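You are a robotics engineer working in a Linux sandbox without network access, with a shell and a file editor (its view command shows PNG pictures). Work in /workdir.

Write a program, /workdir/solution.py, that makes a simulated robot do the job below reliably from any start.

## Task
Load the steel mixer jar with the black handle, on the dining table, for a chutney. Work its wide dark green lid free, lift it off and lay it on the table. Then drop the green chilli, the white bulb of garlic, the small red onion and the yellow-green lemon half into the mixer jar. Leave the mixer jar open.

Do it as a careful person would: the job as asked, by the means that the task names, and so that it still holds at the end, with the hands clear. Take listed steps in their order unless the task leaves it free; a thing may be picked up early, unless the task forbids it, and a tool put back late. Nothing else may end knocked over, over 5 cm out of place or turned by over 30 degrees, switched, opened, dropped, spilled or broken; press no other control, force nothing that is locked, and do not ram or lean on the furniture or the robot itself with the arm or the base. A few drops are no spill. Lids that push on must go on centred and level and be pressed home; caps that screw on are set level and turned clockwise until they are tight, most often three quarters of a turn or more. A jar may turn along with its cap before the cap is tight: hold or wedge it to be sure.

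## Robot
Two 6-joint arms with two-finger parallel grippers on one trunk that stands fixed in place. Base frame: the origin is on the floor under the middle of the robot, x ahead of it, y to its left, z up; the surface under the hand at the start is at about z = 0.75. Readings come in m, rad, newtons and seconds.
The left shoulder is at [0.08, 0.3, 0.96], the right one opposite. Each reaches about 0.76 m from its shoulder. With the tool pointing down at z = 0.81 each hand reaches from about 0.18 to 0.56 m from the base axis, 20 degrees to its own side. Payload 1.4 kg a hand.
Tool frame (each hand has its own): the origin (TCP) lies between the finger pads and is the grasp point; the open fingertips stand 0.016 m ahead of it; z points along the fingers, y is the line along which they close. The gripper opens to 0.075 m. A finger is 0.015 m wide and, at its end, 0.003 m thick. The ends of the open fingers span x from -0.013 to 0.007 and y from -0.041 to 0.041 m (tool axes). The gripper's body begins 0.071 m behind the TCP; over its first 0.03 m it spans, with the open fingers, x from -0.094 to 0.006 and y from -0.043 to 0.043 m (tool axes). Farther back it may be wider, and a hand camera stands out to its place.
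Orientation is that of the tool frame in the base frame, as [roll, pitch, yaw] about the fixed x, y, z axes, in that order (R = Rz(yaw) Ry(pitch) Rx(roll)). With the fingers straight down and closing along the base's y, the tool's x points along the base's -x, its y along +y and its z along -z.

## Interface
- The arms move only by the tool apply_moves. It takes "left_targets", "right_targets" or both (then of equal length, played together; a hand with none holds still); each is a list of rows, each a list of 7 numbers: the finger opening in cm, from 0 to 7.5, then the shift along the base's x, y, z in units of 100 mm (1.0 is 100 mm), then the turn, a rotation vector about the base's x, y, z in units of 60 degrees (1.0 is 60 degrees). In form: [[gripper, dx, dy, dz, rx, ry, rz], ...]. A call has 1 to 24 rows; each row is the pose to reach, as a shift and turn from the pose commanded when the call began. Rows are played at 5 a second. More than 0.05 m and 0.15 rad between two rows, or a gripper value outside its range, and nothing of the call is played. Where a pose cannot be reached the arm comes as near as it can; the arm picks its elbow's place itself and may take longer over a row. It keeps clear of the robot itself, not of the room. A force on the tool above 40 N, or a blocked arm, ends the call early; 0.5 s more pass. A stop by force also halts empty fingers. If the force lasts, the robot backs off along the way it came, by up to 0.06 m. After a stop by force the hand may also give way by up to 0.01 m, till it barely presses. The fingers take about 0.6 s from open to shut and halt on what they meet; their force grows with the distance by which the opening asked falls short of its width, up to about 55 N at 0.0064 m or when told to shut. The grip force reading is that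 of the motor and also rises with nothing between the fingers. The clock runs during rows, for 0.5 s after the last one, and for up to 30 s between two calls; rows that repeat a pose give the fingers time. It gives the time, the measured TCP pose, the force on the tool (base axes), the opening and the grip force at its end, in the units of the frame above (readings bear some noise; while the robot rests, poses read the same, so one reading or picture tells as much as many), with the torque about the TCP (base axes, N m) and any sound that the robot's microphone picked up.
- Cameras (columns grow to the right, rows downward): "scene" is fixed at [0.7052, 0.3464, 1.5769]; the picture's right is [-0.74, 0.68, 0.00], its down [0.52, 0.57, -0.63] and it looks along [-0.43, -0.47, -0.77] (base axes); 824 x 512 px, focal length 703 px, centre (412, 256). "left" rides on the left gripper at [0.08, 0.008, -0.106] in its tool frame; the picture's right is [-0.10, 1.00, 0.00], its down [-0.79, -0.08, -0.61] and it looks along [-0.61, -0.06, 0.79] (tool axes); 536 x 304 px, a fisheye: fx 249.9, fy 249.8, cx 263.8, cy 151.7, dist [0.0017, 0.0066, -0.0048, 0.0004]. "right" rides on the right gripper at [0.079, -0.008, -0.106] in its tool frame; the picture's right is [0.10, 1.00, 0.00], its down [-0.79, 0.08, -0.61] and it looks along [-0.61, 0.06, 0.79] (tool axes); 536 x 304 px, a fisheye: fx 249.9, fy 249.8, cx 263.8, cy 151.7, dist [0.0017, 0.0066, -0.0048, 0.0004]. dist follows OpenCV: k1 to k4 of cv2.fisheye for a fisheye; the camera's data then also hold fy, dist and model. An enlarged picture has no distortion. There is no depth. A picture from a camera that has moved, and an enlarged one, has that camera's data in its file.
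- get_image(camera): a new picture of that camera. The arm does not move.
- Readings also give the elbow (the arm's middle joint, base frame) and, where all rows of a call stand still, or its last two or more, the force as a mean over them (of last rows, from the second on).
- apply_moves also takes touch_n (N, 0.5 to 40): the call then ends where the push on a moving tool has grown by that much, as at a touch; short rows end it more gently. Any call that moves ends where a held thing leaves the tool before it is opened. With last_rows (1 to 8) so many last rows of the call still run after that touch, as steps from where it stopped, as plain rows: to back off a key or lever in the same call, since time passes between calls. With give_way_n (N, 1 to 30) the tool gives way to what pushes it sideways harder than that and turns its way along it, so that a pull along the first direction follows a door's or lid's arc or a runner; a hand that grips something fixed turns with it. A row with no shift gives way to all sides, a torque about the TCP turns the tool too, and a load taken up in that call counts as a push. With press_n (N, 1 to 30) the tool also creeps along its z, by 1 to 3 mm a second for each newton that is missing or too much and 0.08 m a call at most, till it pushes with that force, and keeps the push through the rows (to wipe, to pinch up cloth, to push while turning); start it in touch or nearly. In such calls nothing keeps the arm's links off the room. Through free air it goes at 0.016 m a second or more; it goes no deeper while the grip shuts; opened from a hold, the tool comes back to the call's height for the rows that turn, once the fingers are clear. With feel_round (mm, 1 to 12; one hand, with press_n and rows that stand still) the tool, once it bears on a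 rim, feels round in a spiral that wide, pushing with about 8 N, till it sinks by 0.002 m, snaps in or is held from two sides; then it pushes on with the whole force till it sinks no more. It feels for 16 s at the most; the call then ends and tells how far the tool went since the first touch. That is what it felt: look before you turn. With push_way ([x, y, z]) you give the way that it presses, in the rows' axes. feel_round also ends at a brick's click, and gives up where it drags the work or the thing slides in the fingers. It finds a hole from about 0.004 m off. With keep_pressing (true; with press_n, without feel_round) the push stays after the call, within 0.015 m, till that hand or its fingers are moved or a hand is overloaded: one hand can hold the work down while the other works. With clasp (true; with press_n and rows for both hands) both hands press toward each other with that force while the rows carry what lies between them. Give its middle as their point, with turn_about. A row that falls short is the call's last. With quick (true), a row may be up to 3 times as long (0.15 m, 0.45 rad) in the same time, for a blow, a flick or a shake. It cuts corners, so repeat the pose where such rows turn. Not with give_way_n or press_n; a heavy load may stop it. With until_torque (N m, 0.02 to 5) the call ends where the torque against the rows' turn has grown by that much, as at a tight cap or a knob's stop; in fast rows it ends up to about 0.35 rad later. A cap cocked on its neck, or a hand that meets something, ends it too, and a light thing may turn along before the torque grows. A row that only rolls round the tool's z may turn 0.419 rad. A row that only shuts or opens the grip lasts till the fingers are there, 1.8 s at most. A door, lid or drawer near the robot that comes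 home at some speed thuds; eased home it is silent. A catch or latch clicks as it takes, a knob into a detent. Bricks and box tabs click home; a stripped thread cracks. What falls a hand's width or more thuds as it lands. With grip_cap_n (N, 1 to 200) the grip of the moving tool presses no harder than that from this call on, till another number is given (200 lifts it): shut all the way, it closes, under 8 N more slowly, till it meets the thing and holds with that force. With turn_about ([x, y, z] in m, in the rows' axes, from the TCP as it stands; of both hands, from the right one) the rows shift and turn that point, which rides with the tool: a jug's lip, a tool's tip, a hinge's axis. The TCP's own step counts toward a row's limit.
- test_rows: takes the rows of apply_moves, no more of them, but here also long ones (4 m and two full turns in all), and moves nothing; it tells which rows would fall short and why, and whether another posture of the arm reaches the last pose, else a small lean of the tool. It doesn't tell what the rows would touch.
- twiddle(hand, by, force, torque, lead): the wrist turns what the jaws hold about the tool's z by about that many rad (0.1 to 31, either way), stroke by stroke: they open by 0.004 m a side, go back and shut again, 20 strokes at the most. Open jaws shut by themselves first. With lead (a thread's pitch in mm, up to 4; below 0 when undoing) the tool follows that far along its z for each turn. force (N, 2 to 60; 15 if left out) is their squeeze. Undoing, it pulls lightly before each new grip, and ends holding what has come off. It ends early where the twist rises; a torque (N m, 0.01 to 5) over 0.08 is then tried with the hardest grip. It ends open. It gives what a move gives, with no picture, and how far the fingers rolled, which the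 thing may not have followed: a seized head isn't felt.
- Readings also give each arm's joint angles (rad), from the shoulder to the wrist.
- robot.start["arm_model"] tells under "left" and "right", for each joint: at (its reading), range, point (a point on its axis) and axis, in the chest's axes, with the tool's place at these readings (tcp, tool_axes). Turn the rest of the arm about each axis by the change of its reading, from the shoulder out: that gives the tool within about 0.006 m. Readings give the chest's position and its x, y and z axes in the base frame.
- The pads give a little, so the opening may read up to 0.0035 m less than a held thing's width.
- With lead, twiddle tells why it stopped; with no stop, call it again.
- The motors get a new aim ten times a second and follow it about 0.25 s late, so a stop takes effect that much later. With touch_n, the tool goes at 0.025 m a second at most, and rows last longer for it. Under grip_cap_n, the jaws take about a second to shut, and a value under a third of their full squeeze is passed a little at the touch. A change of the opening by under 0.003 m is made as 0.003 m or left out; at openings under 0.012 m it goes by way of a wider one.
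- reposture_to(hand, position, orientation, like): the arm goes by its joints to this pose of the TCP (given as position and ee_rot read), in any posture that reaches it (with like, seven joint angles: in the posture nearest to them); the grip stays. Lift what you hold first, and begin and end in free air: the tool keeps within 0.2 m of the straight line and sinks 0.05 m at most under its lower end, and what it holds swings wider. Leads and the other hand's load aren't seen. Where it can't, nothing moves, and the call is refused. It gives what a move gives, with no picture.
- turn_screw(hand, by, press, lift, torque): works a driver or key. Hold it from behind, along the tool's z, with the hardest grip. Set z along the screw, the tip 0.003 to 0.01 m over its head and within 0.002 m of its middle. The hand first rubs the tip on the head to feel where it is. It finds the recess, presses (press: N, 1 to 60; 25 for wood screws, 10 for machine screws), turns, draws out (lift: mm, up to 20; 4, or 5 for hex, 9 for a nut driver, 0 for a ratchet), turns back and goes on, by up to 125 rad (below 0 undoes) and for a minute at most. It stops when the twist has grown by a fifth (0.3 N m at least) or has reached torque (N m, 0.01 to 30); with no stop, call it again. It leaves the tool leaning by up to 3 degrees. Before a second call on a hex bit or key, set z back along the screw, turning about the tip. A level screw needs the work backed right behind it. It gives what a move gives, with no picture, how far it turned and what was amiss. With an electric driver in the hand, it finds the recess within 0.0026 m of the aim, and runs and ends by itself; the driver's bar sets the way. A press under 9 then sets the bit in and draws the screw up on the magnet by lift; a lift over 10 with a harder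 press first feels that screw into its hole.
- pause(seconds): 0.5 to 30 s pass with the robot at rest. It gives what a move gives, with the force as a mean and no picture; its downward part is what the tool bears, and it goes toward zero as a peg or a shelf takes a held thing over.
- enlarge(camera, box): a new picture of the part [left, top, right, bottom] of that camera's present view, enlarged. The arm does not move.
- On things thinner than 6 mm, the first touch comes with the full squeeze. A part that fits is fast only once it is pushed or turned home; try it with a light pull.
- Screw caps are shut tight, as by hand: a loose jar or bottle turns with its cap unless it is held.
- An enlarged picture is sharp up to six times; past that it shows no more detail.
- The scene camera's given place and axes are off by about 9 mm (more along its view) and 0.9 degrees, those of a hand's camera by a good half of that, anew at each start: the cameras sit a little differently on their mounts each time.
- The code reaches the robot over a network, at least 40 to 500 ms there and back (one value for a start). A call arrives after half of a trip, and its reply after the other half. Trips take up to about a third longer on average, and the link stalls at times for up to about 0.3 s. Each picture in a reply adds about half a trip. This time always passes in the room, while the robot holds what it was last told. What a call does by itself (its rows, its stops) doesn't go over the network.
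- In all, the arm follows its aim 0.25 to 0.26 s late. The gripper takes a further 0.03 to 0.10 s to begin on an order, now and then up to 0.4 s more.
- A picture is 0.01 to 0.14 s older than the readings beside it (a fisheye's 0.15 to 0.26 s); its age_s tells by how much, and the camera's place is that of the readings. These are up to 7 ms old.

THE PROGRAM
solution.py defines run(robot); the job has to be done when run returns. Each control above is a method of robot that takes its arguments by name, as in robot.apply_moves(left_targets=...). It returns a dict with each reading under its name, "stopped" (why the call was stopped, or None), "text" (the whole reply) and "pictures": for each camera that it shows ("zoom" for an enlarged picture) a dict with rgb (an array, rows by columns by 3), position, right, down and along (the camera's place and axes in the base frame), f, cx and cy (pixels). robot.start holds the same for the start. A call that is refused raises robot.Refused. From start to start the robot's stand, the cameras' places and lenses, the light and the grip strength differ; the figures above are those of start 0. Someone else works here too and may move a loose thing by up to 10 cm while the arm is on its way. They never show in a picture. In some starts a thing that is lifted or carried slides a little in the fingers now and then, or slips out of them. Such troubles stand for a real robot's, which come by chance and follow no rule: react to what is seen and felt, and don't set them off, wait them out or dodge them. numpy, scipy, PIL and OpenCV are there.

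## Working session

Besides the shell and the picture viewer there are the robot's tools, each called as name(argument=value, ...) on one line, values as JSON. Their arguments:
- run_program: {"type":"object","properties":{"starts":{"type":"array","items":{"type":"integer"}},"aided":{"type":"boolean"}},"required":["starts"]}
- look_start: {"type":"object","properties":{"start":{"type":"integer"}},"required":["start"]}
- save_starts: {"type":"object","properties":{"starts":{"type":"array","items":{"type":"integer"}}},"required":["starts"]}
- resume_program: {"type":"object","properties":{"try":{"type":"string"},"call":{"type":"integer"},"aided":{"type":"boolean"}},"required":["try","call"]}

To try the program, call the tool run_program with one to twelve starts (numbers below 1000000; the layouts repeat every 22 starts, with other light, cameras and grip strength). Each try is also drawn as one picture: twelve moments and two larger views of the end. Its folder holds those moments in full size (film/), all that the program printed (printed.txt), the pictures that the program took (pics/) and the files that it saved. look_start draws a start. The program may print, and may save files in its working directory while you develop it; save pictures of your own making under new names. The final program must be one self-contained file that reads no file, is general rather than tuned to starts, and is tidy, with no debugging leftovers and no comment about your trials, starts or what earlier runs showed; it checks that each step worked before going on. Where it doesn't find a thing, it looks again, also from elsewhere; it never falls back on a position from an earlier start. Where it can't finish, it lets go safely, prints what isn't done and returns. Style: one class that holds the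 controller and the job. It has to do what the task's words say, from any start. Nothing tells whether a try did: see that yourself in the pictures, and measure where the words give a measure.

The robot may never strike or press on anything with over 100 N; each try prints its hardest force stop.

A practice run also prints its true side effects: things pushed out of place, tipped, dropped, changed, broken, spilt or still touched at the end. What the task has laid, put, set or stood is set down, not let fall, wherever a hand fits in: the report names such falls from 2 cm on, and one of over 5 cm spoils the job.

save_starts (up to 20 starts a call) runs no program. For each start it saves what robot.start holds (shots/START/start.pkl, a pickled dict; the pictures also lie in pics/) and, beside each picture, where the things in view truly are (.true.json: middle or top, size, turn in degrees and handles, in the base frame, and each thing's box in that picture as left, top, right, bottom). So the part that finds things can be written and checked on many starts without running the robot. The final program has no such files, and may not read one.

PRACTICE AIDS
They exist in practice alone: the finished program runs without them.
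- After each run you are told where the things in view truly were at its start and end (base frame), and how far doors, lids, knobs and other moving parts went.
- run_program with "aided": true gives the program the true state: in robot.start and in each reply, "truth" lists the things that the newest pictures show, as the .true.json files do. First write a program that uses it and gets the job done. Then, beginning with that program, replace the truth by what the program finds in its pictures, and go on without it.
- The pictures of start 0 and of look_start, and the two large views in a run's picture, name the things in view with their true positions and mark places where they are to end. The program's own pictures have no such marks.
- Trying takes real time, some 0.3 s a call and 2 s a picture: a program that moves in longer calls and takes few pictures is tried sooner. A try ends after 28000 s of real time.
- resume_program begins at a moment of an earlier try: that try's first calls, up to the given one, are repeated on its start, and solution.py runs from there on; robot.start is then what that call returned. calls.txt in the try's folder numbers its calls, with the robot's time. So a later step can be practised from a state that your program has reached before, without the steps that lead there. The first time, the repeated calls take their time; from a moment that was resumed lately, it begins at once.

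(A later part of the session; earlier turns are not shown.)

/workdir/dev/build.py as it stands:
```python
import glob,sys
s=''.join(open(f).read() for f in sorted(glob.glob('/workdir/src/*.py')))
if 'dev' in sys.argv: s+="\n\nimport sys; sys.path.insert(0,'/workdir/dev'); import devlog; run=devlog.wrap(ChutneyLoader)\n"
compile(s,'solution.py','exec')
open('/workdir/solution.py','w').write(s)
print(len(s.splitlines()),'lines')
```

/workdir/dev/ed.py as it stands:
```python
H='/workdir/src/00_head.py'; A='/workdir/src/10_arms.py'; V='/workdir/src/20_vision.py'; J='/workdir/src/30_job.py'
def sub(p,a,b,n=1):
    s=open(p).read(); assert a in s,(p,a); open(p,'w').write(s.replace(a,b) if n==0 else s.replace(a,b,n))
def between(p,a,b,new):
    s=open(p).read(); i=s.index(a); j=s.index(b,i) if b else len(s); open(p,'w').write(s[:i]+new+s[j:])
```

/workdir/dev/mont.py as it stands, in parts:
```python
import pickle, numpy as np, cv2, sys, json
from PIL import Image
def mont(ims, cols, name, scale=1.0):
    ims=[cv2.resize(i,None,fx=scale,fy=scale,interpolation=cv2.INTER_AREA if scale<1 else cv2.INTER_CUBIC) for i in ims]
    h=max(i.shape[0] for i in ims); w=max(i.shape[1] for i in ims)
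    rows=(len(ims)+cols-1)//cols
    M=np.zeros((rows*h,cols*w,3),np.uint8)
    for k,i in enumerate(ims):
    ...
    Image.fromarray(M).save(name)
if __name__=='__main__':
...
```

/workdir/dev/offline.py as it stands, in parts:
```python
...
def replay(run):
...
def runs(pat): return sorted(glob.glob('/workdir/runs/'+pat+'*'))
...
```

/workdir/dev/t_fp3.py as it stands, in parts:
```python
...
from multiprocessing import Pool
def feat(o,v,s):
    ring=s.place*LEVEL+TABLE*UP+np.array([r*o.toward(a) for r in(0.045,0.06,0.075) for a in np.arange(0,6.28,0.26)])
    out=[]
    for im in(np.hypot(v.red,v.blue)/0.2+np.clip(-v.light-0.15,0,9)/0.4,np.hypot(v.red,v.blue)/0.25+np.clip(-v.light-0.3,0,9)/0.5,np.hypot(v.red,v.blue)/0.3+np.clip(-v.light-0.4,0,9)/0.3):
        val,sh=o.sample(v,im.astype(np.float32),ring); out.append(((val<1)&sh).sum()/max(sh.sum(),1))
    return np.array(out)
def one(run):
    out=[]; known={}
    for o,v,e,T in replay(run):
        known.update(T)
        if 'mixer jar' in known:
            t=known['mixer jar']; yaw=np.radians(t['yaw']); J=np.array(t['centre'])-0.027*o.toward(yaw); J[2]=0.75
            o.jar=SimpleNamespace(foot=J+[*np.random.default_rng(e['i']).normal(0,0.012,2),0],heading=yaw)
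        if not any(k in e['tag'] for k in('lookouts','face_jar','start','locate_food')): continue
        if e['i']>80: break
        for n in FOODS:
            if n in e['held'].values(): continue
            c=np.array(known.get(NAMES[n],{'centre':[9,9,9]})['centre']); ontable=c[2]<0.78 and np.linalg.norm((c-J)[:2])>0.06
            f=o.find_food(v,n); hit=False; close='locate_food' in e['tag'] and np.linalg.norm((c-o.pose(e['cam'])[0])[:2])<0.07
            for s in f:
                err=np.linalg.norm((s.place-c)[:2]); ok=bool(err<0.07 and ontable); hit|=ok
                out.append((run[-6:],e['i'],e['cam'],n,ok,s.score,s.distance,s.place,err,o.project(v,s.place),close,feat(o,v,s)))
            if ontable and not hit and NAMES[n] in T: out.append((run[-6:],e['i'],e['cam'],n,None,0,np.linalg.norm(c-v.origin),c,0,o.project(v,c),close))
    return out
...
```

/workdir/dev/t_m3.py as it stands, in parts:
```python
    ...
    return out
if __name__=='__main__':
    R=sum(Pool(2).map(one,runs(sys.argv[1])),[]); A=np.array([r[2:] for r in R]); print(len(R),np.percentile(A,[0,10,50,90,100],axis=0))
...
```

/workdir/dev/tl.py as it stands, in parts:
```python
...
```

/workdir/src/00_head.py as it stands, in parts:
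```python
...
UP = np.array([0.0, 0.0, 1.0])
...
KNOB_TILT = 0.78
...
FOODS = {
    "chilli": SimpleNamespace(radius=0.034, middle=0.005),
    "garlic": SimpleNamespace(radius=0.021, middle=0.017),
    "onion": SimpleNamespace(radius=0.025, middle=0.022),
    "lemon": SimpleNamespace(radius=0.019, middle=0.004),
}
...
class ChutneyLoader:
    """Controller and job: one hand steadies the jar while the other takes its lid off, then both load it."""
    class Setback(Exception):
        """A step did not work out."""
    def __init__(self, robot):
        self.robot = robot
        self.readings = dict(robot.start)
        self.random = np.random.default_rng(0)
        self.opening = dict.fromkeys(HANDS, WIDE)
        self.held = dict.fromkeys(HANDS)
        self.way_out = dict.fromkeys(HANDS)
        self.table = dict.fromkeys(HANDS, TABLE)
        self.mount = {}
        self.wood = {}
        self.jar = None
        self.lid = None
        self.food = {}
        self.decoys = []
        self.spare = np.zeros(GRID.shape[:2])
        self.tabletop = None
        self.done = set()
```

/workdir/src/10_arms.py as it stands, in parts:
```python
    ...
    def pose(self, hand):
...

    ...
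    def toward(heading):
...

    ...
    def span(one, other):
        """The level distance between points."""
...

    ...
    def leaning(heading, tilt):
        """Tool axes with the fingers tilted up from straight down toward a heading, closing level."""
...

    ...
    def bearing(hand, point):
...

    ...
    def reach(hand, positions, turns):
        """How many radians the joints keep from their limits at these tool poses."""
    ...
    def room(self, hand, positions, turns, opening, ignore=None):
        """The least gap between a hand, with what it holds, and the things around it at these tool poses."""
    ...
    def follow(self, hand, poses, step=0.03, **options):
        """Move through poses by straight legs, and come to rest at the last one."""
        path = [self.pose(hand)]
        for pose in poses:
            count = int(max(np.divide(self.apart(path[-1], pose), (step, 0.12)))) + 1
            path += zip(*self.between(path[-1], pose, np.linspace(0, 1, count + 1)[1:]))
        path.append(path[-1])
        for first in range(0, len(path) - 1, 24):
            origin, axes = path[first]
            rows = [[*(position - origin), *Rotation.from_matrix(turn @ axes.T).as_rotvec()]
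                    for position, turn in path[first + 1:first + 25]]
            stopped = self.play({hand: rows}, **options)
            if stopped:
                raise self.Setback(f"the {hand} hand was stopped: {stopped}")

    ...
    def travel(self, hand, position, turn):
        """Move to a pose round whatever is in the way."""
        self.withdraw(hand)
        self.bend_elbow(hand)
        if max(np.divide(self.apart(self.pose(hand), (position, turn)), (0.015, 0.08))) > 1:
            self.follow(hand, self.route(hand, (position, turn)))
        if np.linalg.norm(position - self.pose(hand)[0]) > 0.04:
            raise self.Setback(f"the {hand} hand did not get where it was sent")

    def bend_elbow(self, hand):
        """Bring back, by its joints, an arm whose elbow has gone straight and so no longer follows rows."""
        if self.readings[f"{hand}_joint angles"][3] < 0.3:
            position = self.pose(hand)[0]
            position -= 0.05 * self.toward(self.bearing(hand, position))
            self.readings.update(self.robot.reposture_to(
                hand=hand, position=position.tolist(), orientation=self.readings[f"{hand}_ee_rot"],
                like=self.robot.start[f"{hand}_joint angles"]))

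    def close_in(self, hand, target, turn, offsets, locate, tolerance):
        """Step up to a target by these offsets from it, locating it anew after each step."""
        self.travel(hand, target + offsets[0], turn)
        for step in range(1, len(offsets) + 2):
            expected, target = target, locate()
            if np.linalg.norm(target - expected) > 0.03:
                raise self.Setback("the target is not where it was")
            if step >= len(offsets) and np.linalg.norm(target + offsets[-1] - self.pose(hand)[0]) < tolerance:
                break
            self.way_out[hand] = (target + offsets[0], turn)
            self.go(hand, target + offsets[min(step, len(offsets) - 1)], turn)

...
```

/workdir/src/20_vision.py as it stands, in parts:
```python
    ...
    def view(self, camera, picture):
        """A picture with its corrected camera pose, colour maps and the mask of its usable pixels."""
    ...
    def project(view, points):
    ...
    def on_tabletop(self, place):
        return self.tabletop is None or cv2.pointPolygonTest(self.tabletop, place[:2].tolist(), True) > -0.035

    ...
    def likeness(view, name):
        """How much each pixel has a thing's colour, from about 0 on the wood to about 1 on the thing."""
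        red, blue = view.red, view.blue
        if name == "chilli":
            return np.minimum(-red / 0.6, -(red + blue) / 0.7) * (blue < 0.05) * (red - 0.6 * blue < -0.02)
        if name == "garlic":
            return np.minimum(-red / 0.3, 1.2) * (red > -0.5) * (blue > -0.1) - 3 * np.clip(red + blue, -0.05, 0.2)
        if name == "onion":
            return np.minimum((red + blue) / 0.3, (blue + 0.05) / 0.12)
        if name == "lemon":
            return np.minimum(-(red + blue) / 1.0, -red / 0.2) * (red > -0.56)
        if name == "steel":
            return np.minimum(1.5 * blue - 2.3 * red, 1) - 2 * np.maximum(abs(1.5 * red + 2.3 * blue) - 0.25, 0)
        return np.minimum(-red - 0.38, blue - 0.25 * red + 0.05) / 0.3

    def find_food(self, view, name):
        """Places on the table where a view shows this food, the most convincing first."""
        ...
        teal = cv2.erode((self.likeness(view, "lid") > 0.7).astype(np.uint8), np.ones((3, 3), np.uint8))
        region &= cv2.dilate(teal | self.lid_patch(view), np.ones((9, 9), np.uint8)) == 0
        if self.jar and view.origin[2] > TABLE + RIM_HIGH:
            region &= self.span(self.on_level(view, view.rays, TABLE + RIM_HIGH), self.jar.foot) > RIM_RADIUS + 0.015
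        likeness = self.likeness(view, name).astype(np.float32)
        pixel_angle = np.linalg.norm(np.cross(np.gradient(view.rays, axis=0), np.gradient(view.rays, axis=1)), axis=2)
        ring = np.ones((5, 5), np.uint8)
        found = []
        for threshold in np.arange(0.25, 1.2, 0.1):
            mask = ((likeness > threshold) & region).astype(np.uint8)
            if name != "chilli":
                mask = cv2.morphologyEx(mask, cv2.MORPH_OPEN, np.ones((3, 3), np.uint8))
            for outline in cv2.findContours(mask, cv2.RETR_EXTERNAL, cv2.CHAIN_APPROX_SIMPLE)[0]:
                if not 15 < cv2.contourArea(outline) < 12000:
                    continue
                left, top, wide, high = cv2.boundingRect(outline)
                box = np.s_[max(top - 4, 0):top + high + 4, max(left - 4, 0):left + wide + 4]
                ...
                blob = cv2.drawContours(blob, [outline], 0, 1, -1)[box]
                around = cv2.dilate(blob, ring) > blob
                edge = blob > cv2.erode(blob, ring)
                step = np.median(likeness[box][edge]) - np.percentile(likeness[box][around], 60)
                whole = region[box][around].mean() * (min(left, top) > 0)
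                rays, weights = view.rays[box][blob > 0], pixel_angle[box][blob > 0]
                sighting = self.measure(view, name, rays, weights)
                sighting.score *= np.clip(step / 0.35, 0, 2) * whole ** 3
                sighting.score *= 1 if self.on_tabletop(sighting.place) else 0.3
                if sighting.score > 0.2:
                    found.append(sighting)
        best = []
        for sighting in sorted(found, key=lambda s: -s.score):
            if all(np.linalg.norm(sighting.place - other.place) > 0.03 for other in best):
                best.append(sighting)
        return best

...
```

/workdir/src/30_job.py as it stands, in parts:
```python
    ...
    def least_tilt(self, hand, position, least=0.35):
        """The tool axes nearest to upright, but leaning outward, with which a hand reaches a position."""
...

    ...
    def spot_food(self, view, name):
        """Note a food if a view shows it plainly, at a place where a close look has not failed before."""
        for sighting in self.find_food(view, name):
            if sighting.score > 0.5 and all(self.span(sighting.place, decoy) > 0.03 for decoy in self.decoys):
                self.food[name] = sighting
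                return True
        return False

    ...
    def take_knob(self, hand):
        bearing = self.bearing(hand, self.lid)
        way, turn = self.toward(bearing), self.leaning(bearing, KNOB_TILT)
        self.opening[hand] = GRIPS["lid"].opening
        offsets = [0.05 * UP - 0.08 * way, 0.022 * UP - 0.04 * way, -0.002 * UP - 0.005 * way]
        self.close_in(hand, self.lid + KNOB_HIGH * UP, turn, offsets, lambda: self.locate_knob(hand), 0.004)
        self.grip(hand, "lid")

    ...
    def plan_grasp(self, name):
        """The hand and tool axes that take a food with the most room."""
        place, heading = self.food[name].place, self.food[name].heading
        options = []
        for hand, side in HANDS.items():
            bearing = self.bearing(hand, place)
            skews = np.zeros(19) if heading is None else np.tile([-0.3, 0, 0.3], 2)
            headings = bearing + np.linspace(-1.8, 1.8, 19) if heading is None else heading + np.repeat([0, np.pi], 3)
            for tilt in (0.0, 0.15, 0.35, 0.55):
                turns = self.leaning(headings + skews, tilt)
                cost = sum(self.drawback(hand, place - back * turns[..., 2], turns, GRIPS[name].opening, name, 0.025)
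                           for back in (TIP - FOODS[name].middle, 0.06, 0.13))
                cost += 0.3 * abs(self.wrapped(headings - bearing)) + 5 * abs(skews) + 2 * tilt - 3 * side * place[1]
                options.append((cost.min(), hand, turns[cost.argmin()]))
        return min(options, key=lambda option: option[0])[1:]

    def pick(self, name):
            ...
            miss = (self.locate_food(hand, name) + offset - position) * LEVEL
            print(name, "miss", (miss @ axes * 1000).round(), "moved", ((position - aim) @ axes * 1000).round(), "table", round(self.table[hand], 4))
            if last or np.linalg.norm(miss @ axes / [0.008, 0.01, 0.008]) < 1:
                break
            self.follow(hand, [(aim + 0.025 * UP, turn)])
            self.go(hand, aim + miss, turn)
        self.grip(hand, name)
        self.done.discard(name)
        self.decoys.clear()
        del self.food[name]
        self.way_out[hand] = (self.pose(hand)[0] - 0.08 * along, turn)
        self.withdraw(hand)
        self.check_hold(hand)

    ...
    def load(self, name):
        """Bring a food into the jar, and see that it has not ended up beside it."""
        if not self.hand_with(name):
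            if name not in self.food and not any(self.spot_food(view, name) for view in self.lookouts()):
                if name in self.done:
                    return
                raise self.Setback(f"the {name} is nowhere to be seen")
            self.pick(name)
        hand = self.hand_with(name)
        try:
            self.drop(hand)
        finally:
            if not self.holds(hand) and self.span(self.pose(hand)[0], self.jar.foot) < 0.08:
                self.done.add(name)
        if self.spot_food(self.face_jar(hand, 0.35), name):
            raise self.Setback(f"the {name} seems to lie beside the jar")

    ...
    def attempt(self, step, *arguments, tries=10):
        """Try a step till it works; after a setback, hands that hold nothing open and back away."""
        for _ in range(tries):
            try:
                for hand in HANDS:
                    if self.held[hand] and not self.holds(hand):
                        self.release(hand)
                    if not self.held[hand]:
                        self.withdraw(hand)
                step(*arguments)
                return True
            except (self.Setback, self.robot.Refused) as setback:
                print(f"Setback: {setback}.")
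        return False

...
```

```bash
cd /workdir/dev && cat > e10.py <<'E'
from ed import *
sub(A,"        self.bend_elbow(hand)\n","")
between(A,"    def bend_elbow(self, hand):","    def close_in(self","")
sub(A,'''        path.append(path[-1])
''','''        path.append(path[-1])
        margins = self.reach(hand, *map(np.array, zip(*path)))
        if margins.min() < min(margins[0] - 0.02, 0):
            raise self.Setback(f"the {hand} hand's way leads out of its reach")
''')
sub(J,'''        bearing = self.bearing(hand, self.lid)
        way, turn = self.toward(bearing), self.leaning(bearing, KNOB_TILT)
''','''        way, turn = self.toward(self.bearing(hand, self.lid)), self.least_tilt(hand, self.lid + 0.04 * UP, KNOB_TILT)
''')
E
python e10.py; for r in 0 7 8 9 10; do python tl.py 009_start$r chilli,garlic,onion,lemon,mixer | grep -v "locate_mouth\|face_jar" | cut -c1-140; done; grep -A12 check_table ../runs/009_start7/moves.txt | grep PIC
```

```text
/workdir/runs/009_start0
  12 call 24 remove_lid.take_knob.close_in.locate_knob mixer jar [530.  69. 838.] 95.0 by [10. -1.  4.]
  12 call 24 remove_lid.take_knob.close_in.locate_knob mixer jar lid [539.  72. 933.] 95.0 by [19.  2.  3.]
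  15 call 52 remove_lid.locate_knob mixer jar [527.  74. 837.] 89.0 by [-4.  5. -1.]
  15 call 52 remove_lid.locate_knob mixer jar lid [669. -55. 771.] 79.0 by [ 130. -127. -162.]
  16 call 55 let_go_of_jar mixer jar [519.  71. 834.] 86.0 by [-7. -3. -3.]
  41 call 129 load.pick.close_in.locate_food lemon half [ 424. -176.  760.] -93.0 by [94. -6.  0.]
/workdir/runs/009_start7
  12 call 25 remove_lid.take_knob.close_in.locate_knob mixer jar [474.  20. 836.] 92.0 by [4. 0. 2.]
  12 call 25 remove_lid.take_knob.close_in.locate_knob mixer jar lid [477.  21. 931.] 92.0 by [7. 1. 1.]
  16 call 52 remove_lid.locate_knob mixer jar [470.  22. 836.] 88.0 by [-4.  2.  0.]
  16 call 52 remove_lid.locate_knob mixer jar lid [ 612. -108.  771.] 71.0 by [ 135. -129. -160.]
  17 call 55 let_go_of_jar mixer jar [466.  20. 834.] 88.0 by [-4. -2. -2.]
/workdir/runs/009_start8
  16 call 51 remove_lid.locate_knob mixer jar [517.  21. 834.] 86.0 by [-3.  1.  0.]
  16 call 51 remove_lid.locate_knob mixer jar lid [661. -94. 771.] 68.0 by [ 141. -114. -159.]
/workdir/runs/009_start9
  15 call 46 remove_lid.locate_knob mixer jar [513.  68. 836.] 87.0 by [-7. -2.  2.]
  15 call 46 remove_lid.locate_knob mixer jar lid [642. -42. 771.] 72.0 by [ 122. -112. -159.]
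  16 call 49 let_go_of_jar mixer jar [511.  61. 834.] 88.0 by [-2. -7. -2.]
/workdir/runs/009_start10
  15 call 44 remove_lid.locate_knob mixer jar [466.  22. 834.] 87.0 by [-4.  2.  0.]
  15 call 44 remove_lid.locate_knob mixer jar lid [616. -80. 771.] 73.0 by [ 146. -100. -159.]
141 PIC 46 scene check_table.lookouts
143 PIC 47 left check_table.lookouts
145 PIC 48 left check_table.lookouts
148 PIC 49 right check_table.lookouts
150 PIC 50 right check_table.lookouts
153 PIC 51 left load.pick.close_in.locate_food
155 PIC 52 scene load.<genexpr>.lookouts
157 PIC 53 left load.<genexpr>.lookouts
159 PIC 54 left load.<genexpr>.lookouts
161 PIC 55 left load.pick.close_in.locate_food
163 PIC 56 left load.pick.close_in.locate_food
```

```bash
cd /workdir/dev && python t_view.py 009_start7 garlic 47,48,55 009_start8 garlic 45,46,47 | cut -c1-250; grep -A12 check_table ../runs/009_start8/moves.txt | grep PIC | head -3; cp m1.png m2.png; python t_map.py 009 >/dev/null; python -c "
from PIL import Image
a=Image.open('m2.png');b=Image.open('m1.png');c=Image.new('RGB',(max(a.width,b.width),a.height+b.height));c.paste(a,(0,0));c.paste(b,(0,a.height));c.save('m1.png')"
```

```text
009_start7 47 left check_table.lookouts ([(array([547., 324., 767.]), np.float64(0.94), np.float64(22.0))], [0.464, -0.004, 0.802])
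009_start7 48 left check_table.lookouts ([(array([609., 339., 767.]), np.float64(0.97), np.float64(23.8))], [0.464, -0.004, 0.802])
009_start7 55 left load.pick.close_in.locate_food ([(array([631., 344., 767.]), np.float64(0.74), np.float64(17.3)), (array([635., 389., 767.]), np.float64(0.41), np.float64(23.1)), (array([566., 510., 767.]), np.float64(0.25), np.float64(23.3))], [0
009_start8 45 right oad.drop.close_in.locate_mouth ([], [0.5, 0.003, 0.802])
009_start8 46 right load.face_jar ([], [0.5, 0.003, 0.802])
009_start8 47 scene check_table.lookouts ([], [0.5, 0.003, 0.802])
143 PIC 47 scene check_table.lookouts
145 PIC 48 left check_table.lookouts
147 PIC 49 left check_table.lookouts
```

View /workdir/dev/m1.png

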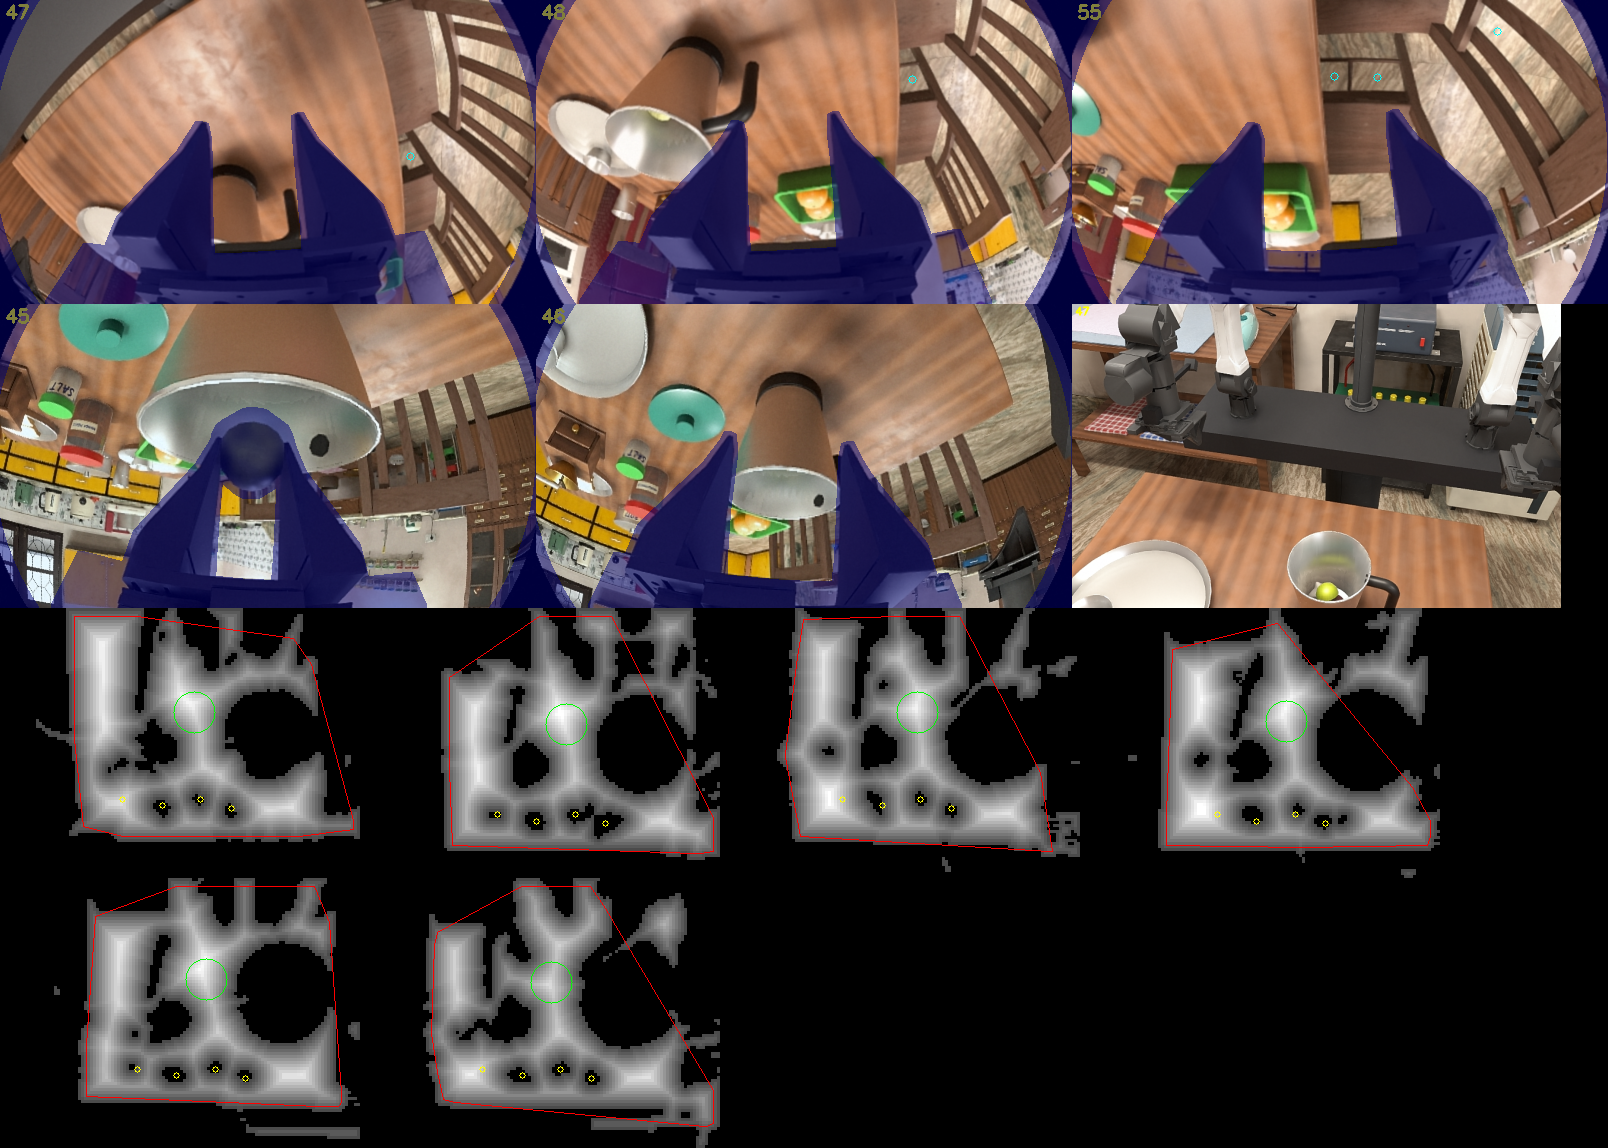

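```bash
cd /workdir/dev && python - <<'E'
s=open('t_fp3.py').read()
i=s.index('def feat'); j=s.index('def one')
s=s[:i]+'''def feat(o,v,s):
    u=o.project(v,s.place).round().astype(int); r=max(2,int(0.6*s.radius/s.distance*v.focal[0])); b=np.s_[max(u[1]-r,0):u[1]+r,max(u[0]-r,0):u[0]+r]
    return np.array([np.median(v.light[b]),np.median(v.red[b]),np.median(v.red[b]+v.blue[b])])
'''+s[j:].replace("for n in FOODS:\n            if n in","for n in ['garlic']:\n            if n in").split("    for n in FOODS:\n      for close")[0]
open('t_fp3.py','w').write(s)
E
python t_fp3.py 00[89] >/dev/null; python - <<'E'
import pickle,numpy as np
np.set_printoptions(precision=2,suppress=True,linewidth=200)
R=pickle.load(open('/tmp/fp.pkl','rb'))
for close in (True,False):
    F=np.array([r[11] for r in R if r[4] and r[10]==close]); print(close,len(F),np.percentile(F,[0,5,25,50,95],axis=0).T)
F=np.array([r[11] for r in R if r[4] is False and r[5]>0.5]); print('FP',len(F),np.percentile(F,[0,25,50,75,90,100],axis=0).T)
print(sorted([round(r[5],2) for r in R if r[4] and r[10]])[:8])
E
```

```text
True 50 [[-0.44 -0.31 -0.03  0.17  0.55]
 [-0.26 -0.24 -0.23 -0.2  -0.16]
 [-0.11 -0.1  -0.08 -0.08 -0.06]]
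False 85 [[ 0.24  0.38  0.52  0.61  0.79]
 [-0.38 -0.36 -0.32 -0.31 -0.26]
 [-0.12 -0.11 -0.1  -0.09 -0.03]]
FP 54 [[-0.52 -0.36 -0.14 -0.01  0.1   0.34]
 [-0.25 -0.19 -0.18 -0.14 -0.14 -0.13]
 [-0.12 -0.11 -0.1  -0.09 -0.08 -0.06]]
[np.float64(0.38), np.float64(0.52), np.float64(0.75), np.float64(0.78), np.float64(0.83), np.float64(0.84), np.float64(0.86), np.float64(0.88)]
```

```bash
cd /workdir/dev && cat > t_g.py <<'E'
from offline import *
R=pickle.load(open('/tmp/fp.pkl','rb'))
low=sorted([r for r in R if r[4] and r[10]],key=lambda r:r[5])[:6]
ims=[]
for r in low:
  for run in runs('00[89]'):
    if run[-6:]!=r[0]: continue
    for o,v,e,T in replay(run):
        if e['i']==r[1]:
            if 'locate_food' not in e['tag'] or 'garlic' not in T or T['garlic']['centre'][2]>0.78: break
            f=o.find_food(v,'garlic')
            if not f or abs(f[0].score-r[5])>0.02: break
            u=o.project(v,f[0].place).round().astype(int); print(run[-10:],r[1],round(r[5],2),round(f[0].radius*1000,1),round(f[0].distance,2))
            pad=lambda a:np.pad(a,((80,80),(80,80),(0,0)))[u[1]:u[1]+160,u[0]:u[0]+160]
            l=(np.clip(o.likeness(v,'garlic'),0,1.2)*210).astype(np.uint8)
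            ims.append(cv2.resize(np.vstack([pad(v.rgb),pad(np.dstack([l]*3))]),None,fx=1.6,fy=1.6)); break
mont(ims,6,'/workdir/dev/m1.png')
E
python t_g.py
```

```text
008_start3 25 0.38 20.8 0.25
009_start7 25 0.52 22.8 0.25
009_start9 24 0.75 22.1 0.25
008_start0 36 0.78 19.9 0.13
009_start7 26 0.83 21.2 0.2
008_start5 26 0.84 21.6 0.24
```

View /workdir/dev/m1.png

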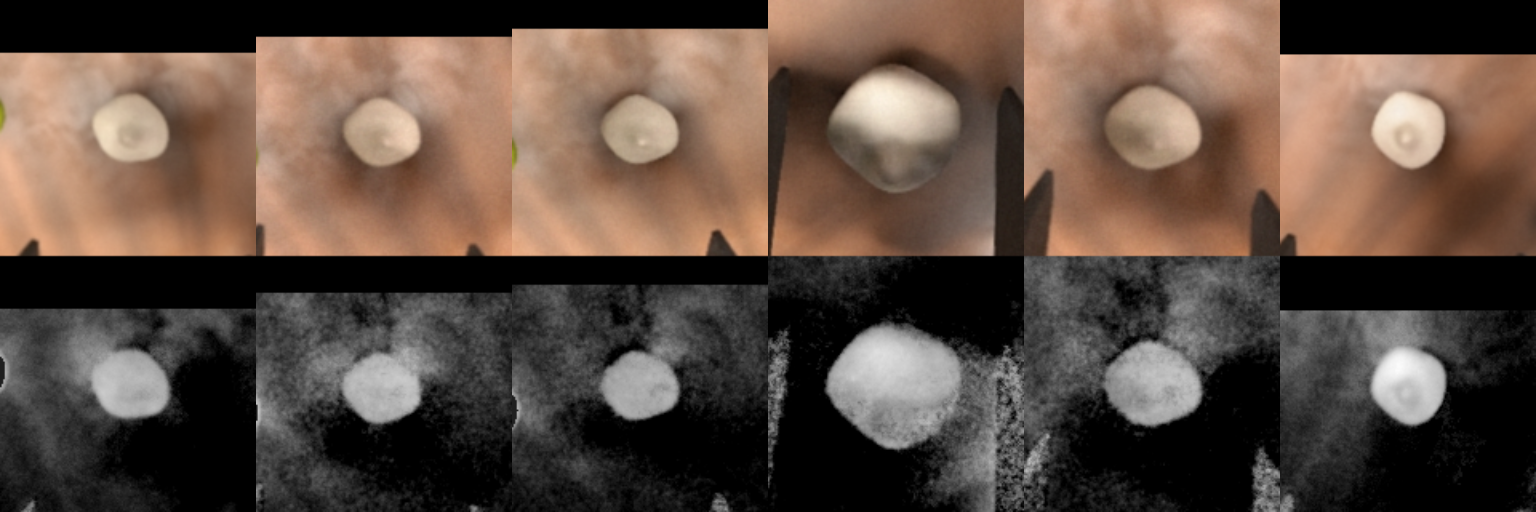

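```bash
cd /workdir/dev && cat > t_g2.py <<'E'
from offline import *
from multiprocessing import Pool
VAR=[(3,-0.05,0,0.3),(3,-0.09,0,0.3),(5,-0.09,0,0.3),(5,-0.09,0.3,0.4),(3,-0.09,0.3,0.35),(6,-0.1,0.2,0.45),(4,-0.09,0.5,0.4)]
base=ChutneyLoader.likeness
def one(run):
    out=[];known={}
    for o,v,e,T in replay(run):
        known.update(T)
        if e['i']>45: break
        if 'garlic' not in T or T['garlic']['centre'][2]>0.775 or 'garlic' in e['held'].values(): continue
        c=np.array(T['garlic']['centre']); close='locate_food' in e['tag'] and o.span(c,o.pose(e['cam'])[0])<0.07
        if not close and not any(k in e['tag'] for k in('lookouts','start','face')): continue
        row=[close]
        for a,lo,k,d in VAR:
            def lk(view,name):
                if name!='garlic': return base(view,name)
                red,blue=view.red,view.blue
                return (np.minimum(-red/d,1.2)+k*np.clip(view.light,-0.4,0.7)-a*np.clip(red+blue,lo,0.2))*(red>-0.5)*(blue>-0.1)*(red+blue>-0.3)
            o.likeness=lk
            f=o.find_food(v,'garlic'); t=[s for s in f if o.span(s.place,c)<0.06]; fp=[s.score for s in f if o.span(s.place,c)>0.06 and abs(s.place[1])<0.3 and s.place[0]>0.24]
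            row+=[t[0].score if t else 0,max(fp,default=0),t[0].radius*100 if t else 2.1]
        out.append(row)
    return out
if __name__=='__main__':
    R=np.array(sum(Pool(2).map(one,runs('00[89]')),[])); np.set_printoptions(precision=2)
    for k,v in enumerate(VAR):
        c=R[R[:,0]==1]; f=R[R[:,0]==0]
        print(v,'close',np.percentile(c[:,1+3*k],[0,5,25,50]),'rad',np.percentile(c[:,3+3*k],[0,50,100]),'far found',(f[:,1+3*k]>0.5).sum(),'FP',np.sort(R[:,2+3*k])[::-1][:5])
E
time python t_g2.py
```

```text
(3, -0.05, 0, 0.3) close [0.38 0.76 1.01 1.2 ] rad [1.97 2.1  2.28] far found 77 FP [1.31 0.3  0.26 0.25 0.23]
(3, -0.09, 0, 0.3) close [0.46 0.78 1.03 1.23] rad [1.98 2.1  2.28] far found 77 FP [1.34 0.3  0.26 0.25 0.23]
(5, -0.09, 0, 0.3) close [0.76 1.06 1.27 1.44] rad [1.97 2.1  2.21] far found 77 FP [1.44 0.55 0.31 0.28 0.25]
(5, -0.09, 0.3, 0.4) close [0.52 0.81 1.03 1.33] rad [1.89 2.07 2.2 ] far found 77 FP [1.39 0.26 0.25 0.22 0.  ]
(3, -0.09, 0.3, 0.35) close [0.46 0.62 0.92 1.16] rad [1.91 2.07 2.23] far found 77 FP [1.38 0.3  0.3  0.21 0.21]
(6, -0.1, 0.2, 0.45) close [0.56 0.87 1.08 1.33] rad [1.9  2.08 2.23] far found 77 FP [1.27 0.56 0.3  0.27 0.24]
(4, -0.09, 0.5, 0.4) close [0.   0.55 0.84 1.3 ] rad [1.75 2.06 2.2 ] far found 77 FP [1.45 0.31 0.31 0.25 0.22]
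real	0m41.948s
user	1m16.359s
sys	0m2.278s
```

```bash
cd /workdir/dev && cat > e11.py <<'E'
from ed import *
sub(V,"return np.minimum(-red / 0.3, 1.2) * (red > -0.5) * (blue > -0.1) - 3 * np.clip(red + blue, -0.05, 0.2)",
"""pale = np.minimum(-red / 0.3, 1.2) - 5 * np.clip(red + blue, -0.09, 0.2)
            return pale * (red > -0.5) * (blue > -0.1) * (red + blue > -0.3)""")
sub(V,"np.arange(0.25, 1.2, 0.1)","np.arange(0.25, 1.3, 0.1)")
sub(V,"True) > -0.035","True) > -0.01")
sub(V,"else 0.3\n","else 0.25\n")
sub(J,'''        for sighting in self.find_food(view, name):
            if sighting.score > 0.5 and all(''','''        needed = 0.6 if name in self.done else 0.35
        for sighting in self.find_food(view, name):
            if sighting.score > needed and all(''')
sub(J,'''                if name in self.done:
                    return
''','''                self.decoys.clear()
                if name in self.done:
                    return
''')
sub(J,'''                options.append((cost.min()''','''                cost += 0.3 * self.setbacks * self.random.random(len(cost))
                options.append((cost.min()''')
sub(J,'''"""The hand and tool axes that take a food with the most room."""''','''"""The hand and tool axes that take a food with the most room; setbacks make the choice vary."""''')
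sub(J,"        for _ in range(tries):\n","        for self.setbacks in range(tries):\n")
sub(H,"        self.done = set()\n","        self.setbacks = 0\n        self.done = set()\n")
E
python e11.py; cd ..; python dev/build.py dev
```

```text
1038 lines
```

run_program(starts=[3,12,15,11,13,18], aided=true)

```text
start 3: the program ran to its end; ended at 216 s after 157 calls; force stops 0; side effects: none; picture: runs/015_start3/film.png
truly, at the start (base frame, m): mixer jar middle [0.52, 0.097, 0.834], turned 90.0 degrees; green chilli middle [0.36, 0.191, 0.755], turned -90.0 degrees; garlic middle [0.36, -0.07, 0.769], turned -90.0 degrees; onion middle [0.34, 0.06, 0.773], turned -90.0 degrees; lemon half middle [0.33, -0.17, 0.76], turned -90.0 degrees; steel plate middle [0.58, -0.29, 0.762], turned 102.0 degrees; steel bowl middle [0.63, -0.34, 0.773], turned 157.0 degrees; mixer jar lid middle [0.52, 0.07, 0.93], turned 90.0 degrees; steel tumbler middle [0.8, -0.4, 0.8], turned -90.0 degrees
truly, at the end (base frame, m): mixer jar middle [0.522, 0.091, 0.834], turned 95.0 degrees; garlic middle [0.52, 0.042, 0.802], turned -66.0 degrees; onion middle [0.53, 0.084, 0.815], turned -42.0 degrees; lemon half middle [0.554, 0.059, 0.797], turned 179.0 degrees; steel plate middle [0.58, -0.29, 0.762], turned 102.0 degrees; steel bowl middle [0.63, -0.34, 0.773], turned 157.0 degrees
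truly, parts that move: spice mill drawer slides from 0 (shut) to 70 (open) mm: 0 at the start, 0 to 0 on the way, 0 at the end; spice mill crank turns from 0 (shut) to 360 (open) degrees: 0 at the start, 0 to 0 on the way, 0 at the end
Setback: the target is not where it was.
pull 9 pop None [  5.  18. -28.] [ 20.  16. 100.] [ 4.  8. -8.] [ 9.  3. 60.]
chilli miss [1. 2. 0.] moved [-1.  2. 17.] table 0.7495
garlic miss [-2.  5.  0.] moved [ 0.  0. 17.] table 0.751
onion miss [ 2. -1. -0.] moved [ 2. -0. 15.] table 0.7532
lemon miss [-4. -1. -0.] moved [-1. -0. 21.] table 0.7504
Done: the lid lies on the table and all four ingredients are in the open jar.

start 12: the program ran to its end; ended at 285 s after 202 calls; force stops 0; side effects: none; picture: runs/015_start12/film.png
truly, at the start (base frame, m): mixer jar middle [0.52, 0.097, 0.834], turned 90.0 degrees; green chilli middle [0.36, 0.191, 0.755], turned -90.0 degrees; garlic middle [0.36, -0.07, 0.769], turned -90.0 degrees; onion middle [0.34, 0.06, 0.773], turned -90.0 degrees; lemon half middle [0.33, -0.17, 0.76], turned -90.0 degrees; steel plate middle [0.58, -0.29, 0.762], turned 102.0 degrees; mixer jar lid middle [0.52, 0.07, 0.93], turned 90.0 degrees; steel bowl middle [0.63, -0.34, 0.773], turned 157.0 degrees; steel tumbler middle [0.8, -0.4, 0.8], turned -90.0 degrees
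truly, at the end (base frame, m): mixer jar middle [0.516, 0.082, 0.834], turned 88.0 degrees; garlic middle [0.519, 0.079, 0.801], turned -76.0 degrees; onion middle [0.51, 0.036, 0.813], turned -122.0 degrees; steel plate middle [0.58, -0.29, 0.762], turned 102.0 degrees; steel bowl middle [0.63, -0.34, 0.773], turned 157.0 degrees
truly, parts that move: spice mill drawer slides from 0 (shut) to 70 (open) mm: 0 at the start, 0 to 0 on the way, 0 at the end; spice mill crank turns from 0 (shut) to 360 (open) degrees: 0 at the start, 0 to 0 on the way, 0 at the end
Setback: the target is not where it was.
pull 9 pop None [  0.  13. -30.] [  9.  13. 100.] [ -1.   7. -16.] [ 8.  9. 80.]
Setback: the target is not where it was.
chilli miss [ 5. -1. -0.] moved [ 0. -0. 23.] table 0.7474
Setback: the target is not where it was.
garlic miss [ 3. -3. -0.] moved [ 2. -0.  9.] table 0.7549
onion miss [-0. -1. -0.] moved [-1.  0. 20.] table 0.7537
lemon miss [ 0. -2.  0.] moved [-0.  0. 19.] table 0.7501
Setback: the right hand was stopped: stopped in row 7 (right hand): the held thing left the tool; the commanded pose is now the measured one.
Setback: the target is not where it was.
lemon miss [12. -4. -7.] moved [ 3.  0. 11.] table 0.7556
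lemon miss [ 1. -3. -0.] moved [ 3. -1. 13.] table 0.7559
Setback: the right hand was stopped: stopped in row 5 (right hand): the held thing left the tool; the commanded pose is now the measured one.
Setback: the target is not where it was.
lemon miss [ 2.  1. -1.] moved [ 2. -1. 20.] table 0.7535
Done: the lid lies on the table and all four ingredients are in the open jar.

start 15: the program ran to its end; ended at 215 s after 152 calls; force stops 0; side effects: none; picture: runs/015_start15/film.png
truly, at the start (base frame, m): mixer jar middle [0.52, 0.097, 0.834], turned 90.0 degrees; green chilli middle [0.36, 0.191, 0.755], turned -90.0 degrees; garlic middle [0.36, -0.07, 0.769], turned -90.0 degrees; onion middle [0.34, 0.06, 0.773], turned -90.0 degrees; lemon half middle [0.33, -0.17, 0.76], turned -90.0 degrees; steel plate middle [0.58, -0.29, 0.762], turned 102.0 degrees; mixer jar lid middle [0.52, 0.07, 0.93], turned 90.0 degrees; steel bowl middle [0.63, -0.34, 0.773], turned 157.0 degrees; steel tumbler middle [0.8, -0.4, 0.8], turned -90.0 degrees
truly, at the end (base frame, m): mixer jar middle [0.518, 0.086, 0.834], turned 88.0 degrees; garlic middle [0.494, 0.051, 0.802], turned -72.0 degrees; onion middle [0.538, 0.059, 0.814], turned -102.0 degrees; lemon half middle [0.484, 0.048, 0.835], turned -67.0 degrees; steel plate middle [0.58, -0.29, 0.762], turned 102.0 degrees; steel bowl middle [0.63, -0.34, 0.773], turned 157.0 degrees
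truly, parts that move: spice mill drawer slides from 0 (shut) to 70 (open) mm: 0 at the start, 0 to 0 on the way, 0 at the end
pull 7 pop None [  1.  11. -28.] [ 6. 10. 80.] [ 0. -1. -7.] [ 6.  4. 60.]
chilli miss [ 1. -5.  0.] moved [ 0. -0. 20.] table 0.7481
garlic miss [ 0. -1. -0.] moved [ 1.  0. 16.] table 0.7522
onion miss [ 5. -0. -1.] moved [ 2. -0. 18.] table 0.7527
lemon miss [-1. -1.  0.] moved [-0.  0. 22.] table 0.7495
Done: the lid lies on the table and all four ingredients are in the open jar.

start 11: the program ran to its end; ended at 242 s after 176 calls; force stops 0; side effects: none; picture: runs/015_start11/film.png
truly, at the start (base frame, m): mixer jar middle [0.52, 0.047, 0.834], turned 90.0 degrees; green chilli middle [0.36, 0.141, 0.755], turned -90.0 degrees; garlic middle [0.36, -0.12, 0.769], turned -90.0 degrees; onion middle [0.34, 0.01, 0.773], turned -90.0 degrees; lemon half middle [0.33, -0.22, 0.76], turned -90.0 degrees; steel plate middle [0.58, -0.34, 0.762], turned 102.0 degrees; steel bowl middle [0.63, -0.39, 0.773], turned 157.0 degrees; mixer jar lid middle [0.52, 0.02, 0.93], turned 90.0 degrees; steel tumbler middle [0.8, -0.45, 0.8], turned -90.0 degrees
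truly, at the end (base frame, m): mixer jar middle [0.52, 0.042, 0.834], turned 92.0 degrees; garlic middle [0.517, -0.009, 0.802], turned -27.0 degrees; steel plate middle [0.58, -0.34, 0.762], turned 102.0 degrees; steel bowl middle [0.63, -0.39, 0.773], turned 157.0 degrees; mixer jar lid middle [0.63, -0.126, 0.771], turned 70.0 degrees
truly, parts that move: spice mill drawer slides from 0 (shut) to 70 (open) mm: 0 at the start, 0 to 0 on the way, 0 at the end
Setback: the target is not where it was.
pull 7 pop None [  0.  11. -26.] [ 7. 11. 80.] [ 0. -1. -6.] [-0. -2. 40.]
chilli miss [ 4. -1.  0.] moved [ 0. -0. 18.] table 0.7513
garlic miss [ 2. -2. -0.] moved [-5.  6. 14.] table 0.7504
onion miss [ 4. -1. -0.] moved [-6.  0. 19.] table 0.7486
lemon miss [-1. -0.  0.] moved [-6.  0. 16.] table 0.7475
Setback: the garlic is not where it was.
Done: the lid lies on the table and all four ingredients are in the open jar.

start 13: the program ran to its end; ended at 360 s after 244 calls; force stops 0; side effects: none; picture: runs/015_start13/film.png
truly, at the start (base frame, m): mixer jar middle [0.47, 0.047, 0.834], turned 90.0 degrees; green chilli middle [0.31, 0.141, 0.755], turned -90.0 degrees; garlic middle [0.31, -0.12, 0.769], turned -90.0 degrees; onion middle [0.29, 0.01, 0.773], turned -90.0 degrees; lemon half middle [0.28, -0.22, 0.76], turned -90.0 degrees; steel plate middle [0.53, -0.34, 0.762], turned 102.0 degrees; steel bowl middle [0.58, -0.39, 0.773], turned 157.0 degrees; mixer jar lid middle [0.47, 0.02, 0.93], turned 90.0 degrees; steel tumbler middle [0.75, -0.45, 0.8], turned -90.0 degrees; jar lid middle [0.79, -0.16, 0.811], turned -99.0 degrees; plastic jar middle [0.79, -0.16, 0.783], turned -99.0 degrees
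truly, at the end (base frame, m): mixer jar middle [0.465, 0.034, 0.834], turned 87.0 degrees; onion middle [0.477, 0.029, 0.842], turned -139.0 degrees; lemon half middle [0.447, -0.017, 0.807], turned 48.0 degrees; steel plate middle [0.53, -0.34, 0.762], turned 102.0 degrees; steel bowl middle [0.58, -0.39, 0.773], turned 157.0 degrees; mixer jar lid middle [0.617, -0.085, 0.771], turned 76.0 degrees
truly, parts that move: spice mill drawer slides from 0 (shut) to 70 (open) mm: 0 at the start, 0 to 0 on the way, 0 at the end; spice mill crank turns from 0 (shut) to 360 (open) degrees: 0 at the start, 0 to 0 on the way, 0 at the end
Setback: the target is not where it was.
pull 7 pop None [  3.  14. -24.] [ 6.  9. 80.] [  0.   4. -12.] [ 7.  9. 67.]
Setback: the right hand has no hold of the lid.
pull 13 None None [ -4.  -6. -23.] [ 1.  1. 80.] [ 3.  1. -8.] [ 1. -0. 62.]
Setback: the chilli is not where it was.
chilli miss [ 2.  3. -0.] moved [ 3. -0. 18.] table 0.7495
garlic miss [4. 2. 0.] moved [-1.  4. 10.] table 0.7557
onion miss [ 2. -3. -0.] moved [-7. -0. 16.] table 0.7537
lemon miss [-1. -1. -0.] moved [-0. -0. 21.] table 0.7502
Setback: the target is not where it was.
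Setback: the garlic is not where it was.
Setback: the target is not where it was.
Setback: the garlic is not where it was.
Setback: the target is not where it was.
Setback: the garlic is not where it was.
Setback: the target is not where it was.
Setback: the garlic is not where it was.
Setback: the garlic is not where it was.
Done: the lid lies on the table and all four ingredients are in the open jar.

start 18: the program ran to its end; ended at 262 s after 185 calls; force stops 0; side effects: none; picture: runs/015_start18/film.png
truly, at the start (base frame, m): mixer jar middle [0.52, 0.047, 0.834], turned 90.0 degrees; green chilli middle [0.36, 0.141, 0.755], turned -90.0 degrees; garlic middle [0.36, -0.12, 0.769], turned -90.0 degrees; onion middle [0.34, 0.01, 0.773], turned -90.0 degrees; lemon half middle [0.33, -0.22, 0.76], turned -90.0 degrees; steel plate middle [0.58, -0.34, 0.762], turned 102.0 degrees; steel bowl middle [0.63, -0.39, 0.773], turned 157.0 degrees; mixer jar lid middle [0.52, 0.02, 0.93], turned 90.0 degrees; steel tumbler middle [0.8, -0.45, 0.8], turned -90.0 degrees
truly, at the end (base frame, m): mixer jar middle [0.523, 0.041, 0.834], turned 93.0 degrees; green chilli middle [0.518, 0.009, 0.787], turned 30.0 degrees; onion middle [0.511, 0.028, 0.808], turned -98.0 degrees; steel plate middle [0.58, -0.34, 0.762], turned 102.0 degrees; steel bowl middle [0.63, -0.39, 0.773], turned 157.0 degrees; mixer jar lid middle [0.64, -0.098, 0.771], turned 73.0 degrees
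truly, parts that move: spice mill drawer slides from 0 (shut) to 70 (open) mm: 0 at the start, 0 to 0 on the way, 0 at the end
pull 8 pop None [  4.  12. -24.] [10. 10. 90.] [ 1.  1. -6.] [ 7.  3. 42.]
Setback: the chilli is not where it was.
chilli miss [ 8.  3. -5.] moved [ 5.  0. 11.] table 0.7537
chilli miss [ 4. -3. -2.] moved [ 7.  1. 12.] table 0.7532
garlic miss [1. 1. 0.] moved [ 0. -0. 16.] table 0.7505
onion miss [ 2.  1. -0.] moved [-7. -0. 14.] table 0.7502
lemon miss [-1.  1.  0.] moved [-2.  0. 17.] table 0.7487
Setback: the garlic is not where it was.
Done: the lid lies on the table and all four ingredients are in the open jar.
```

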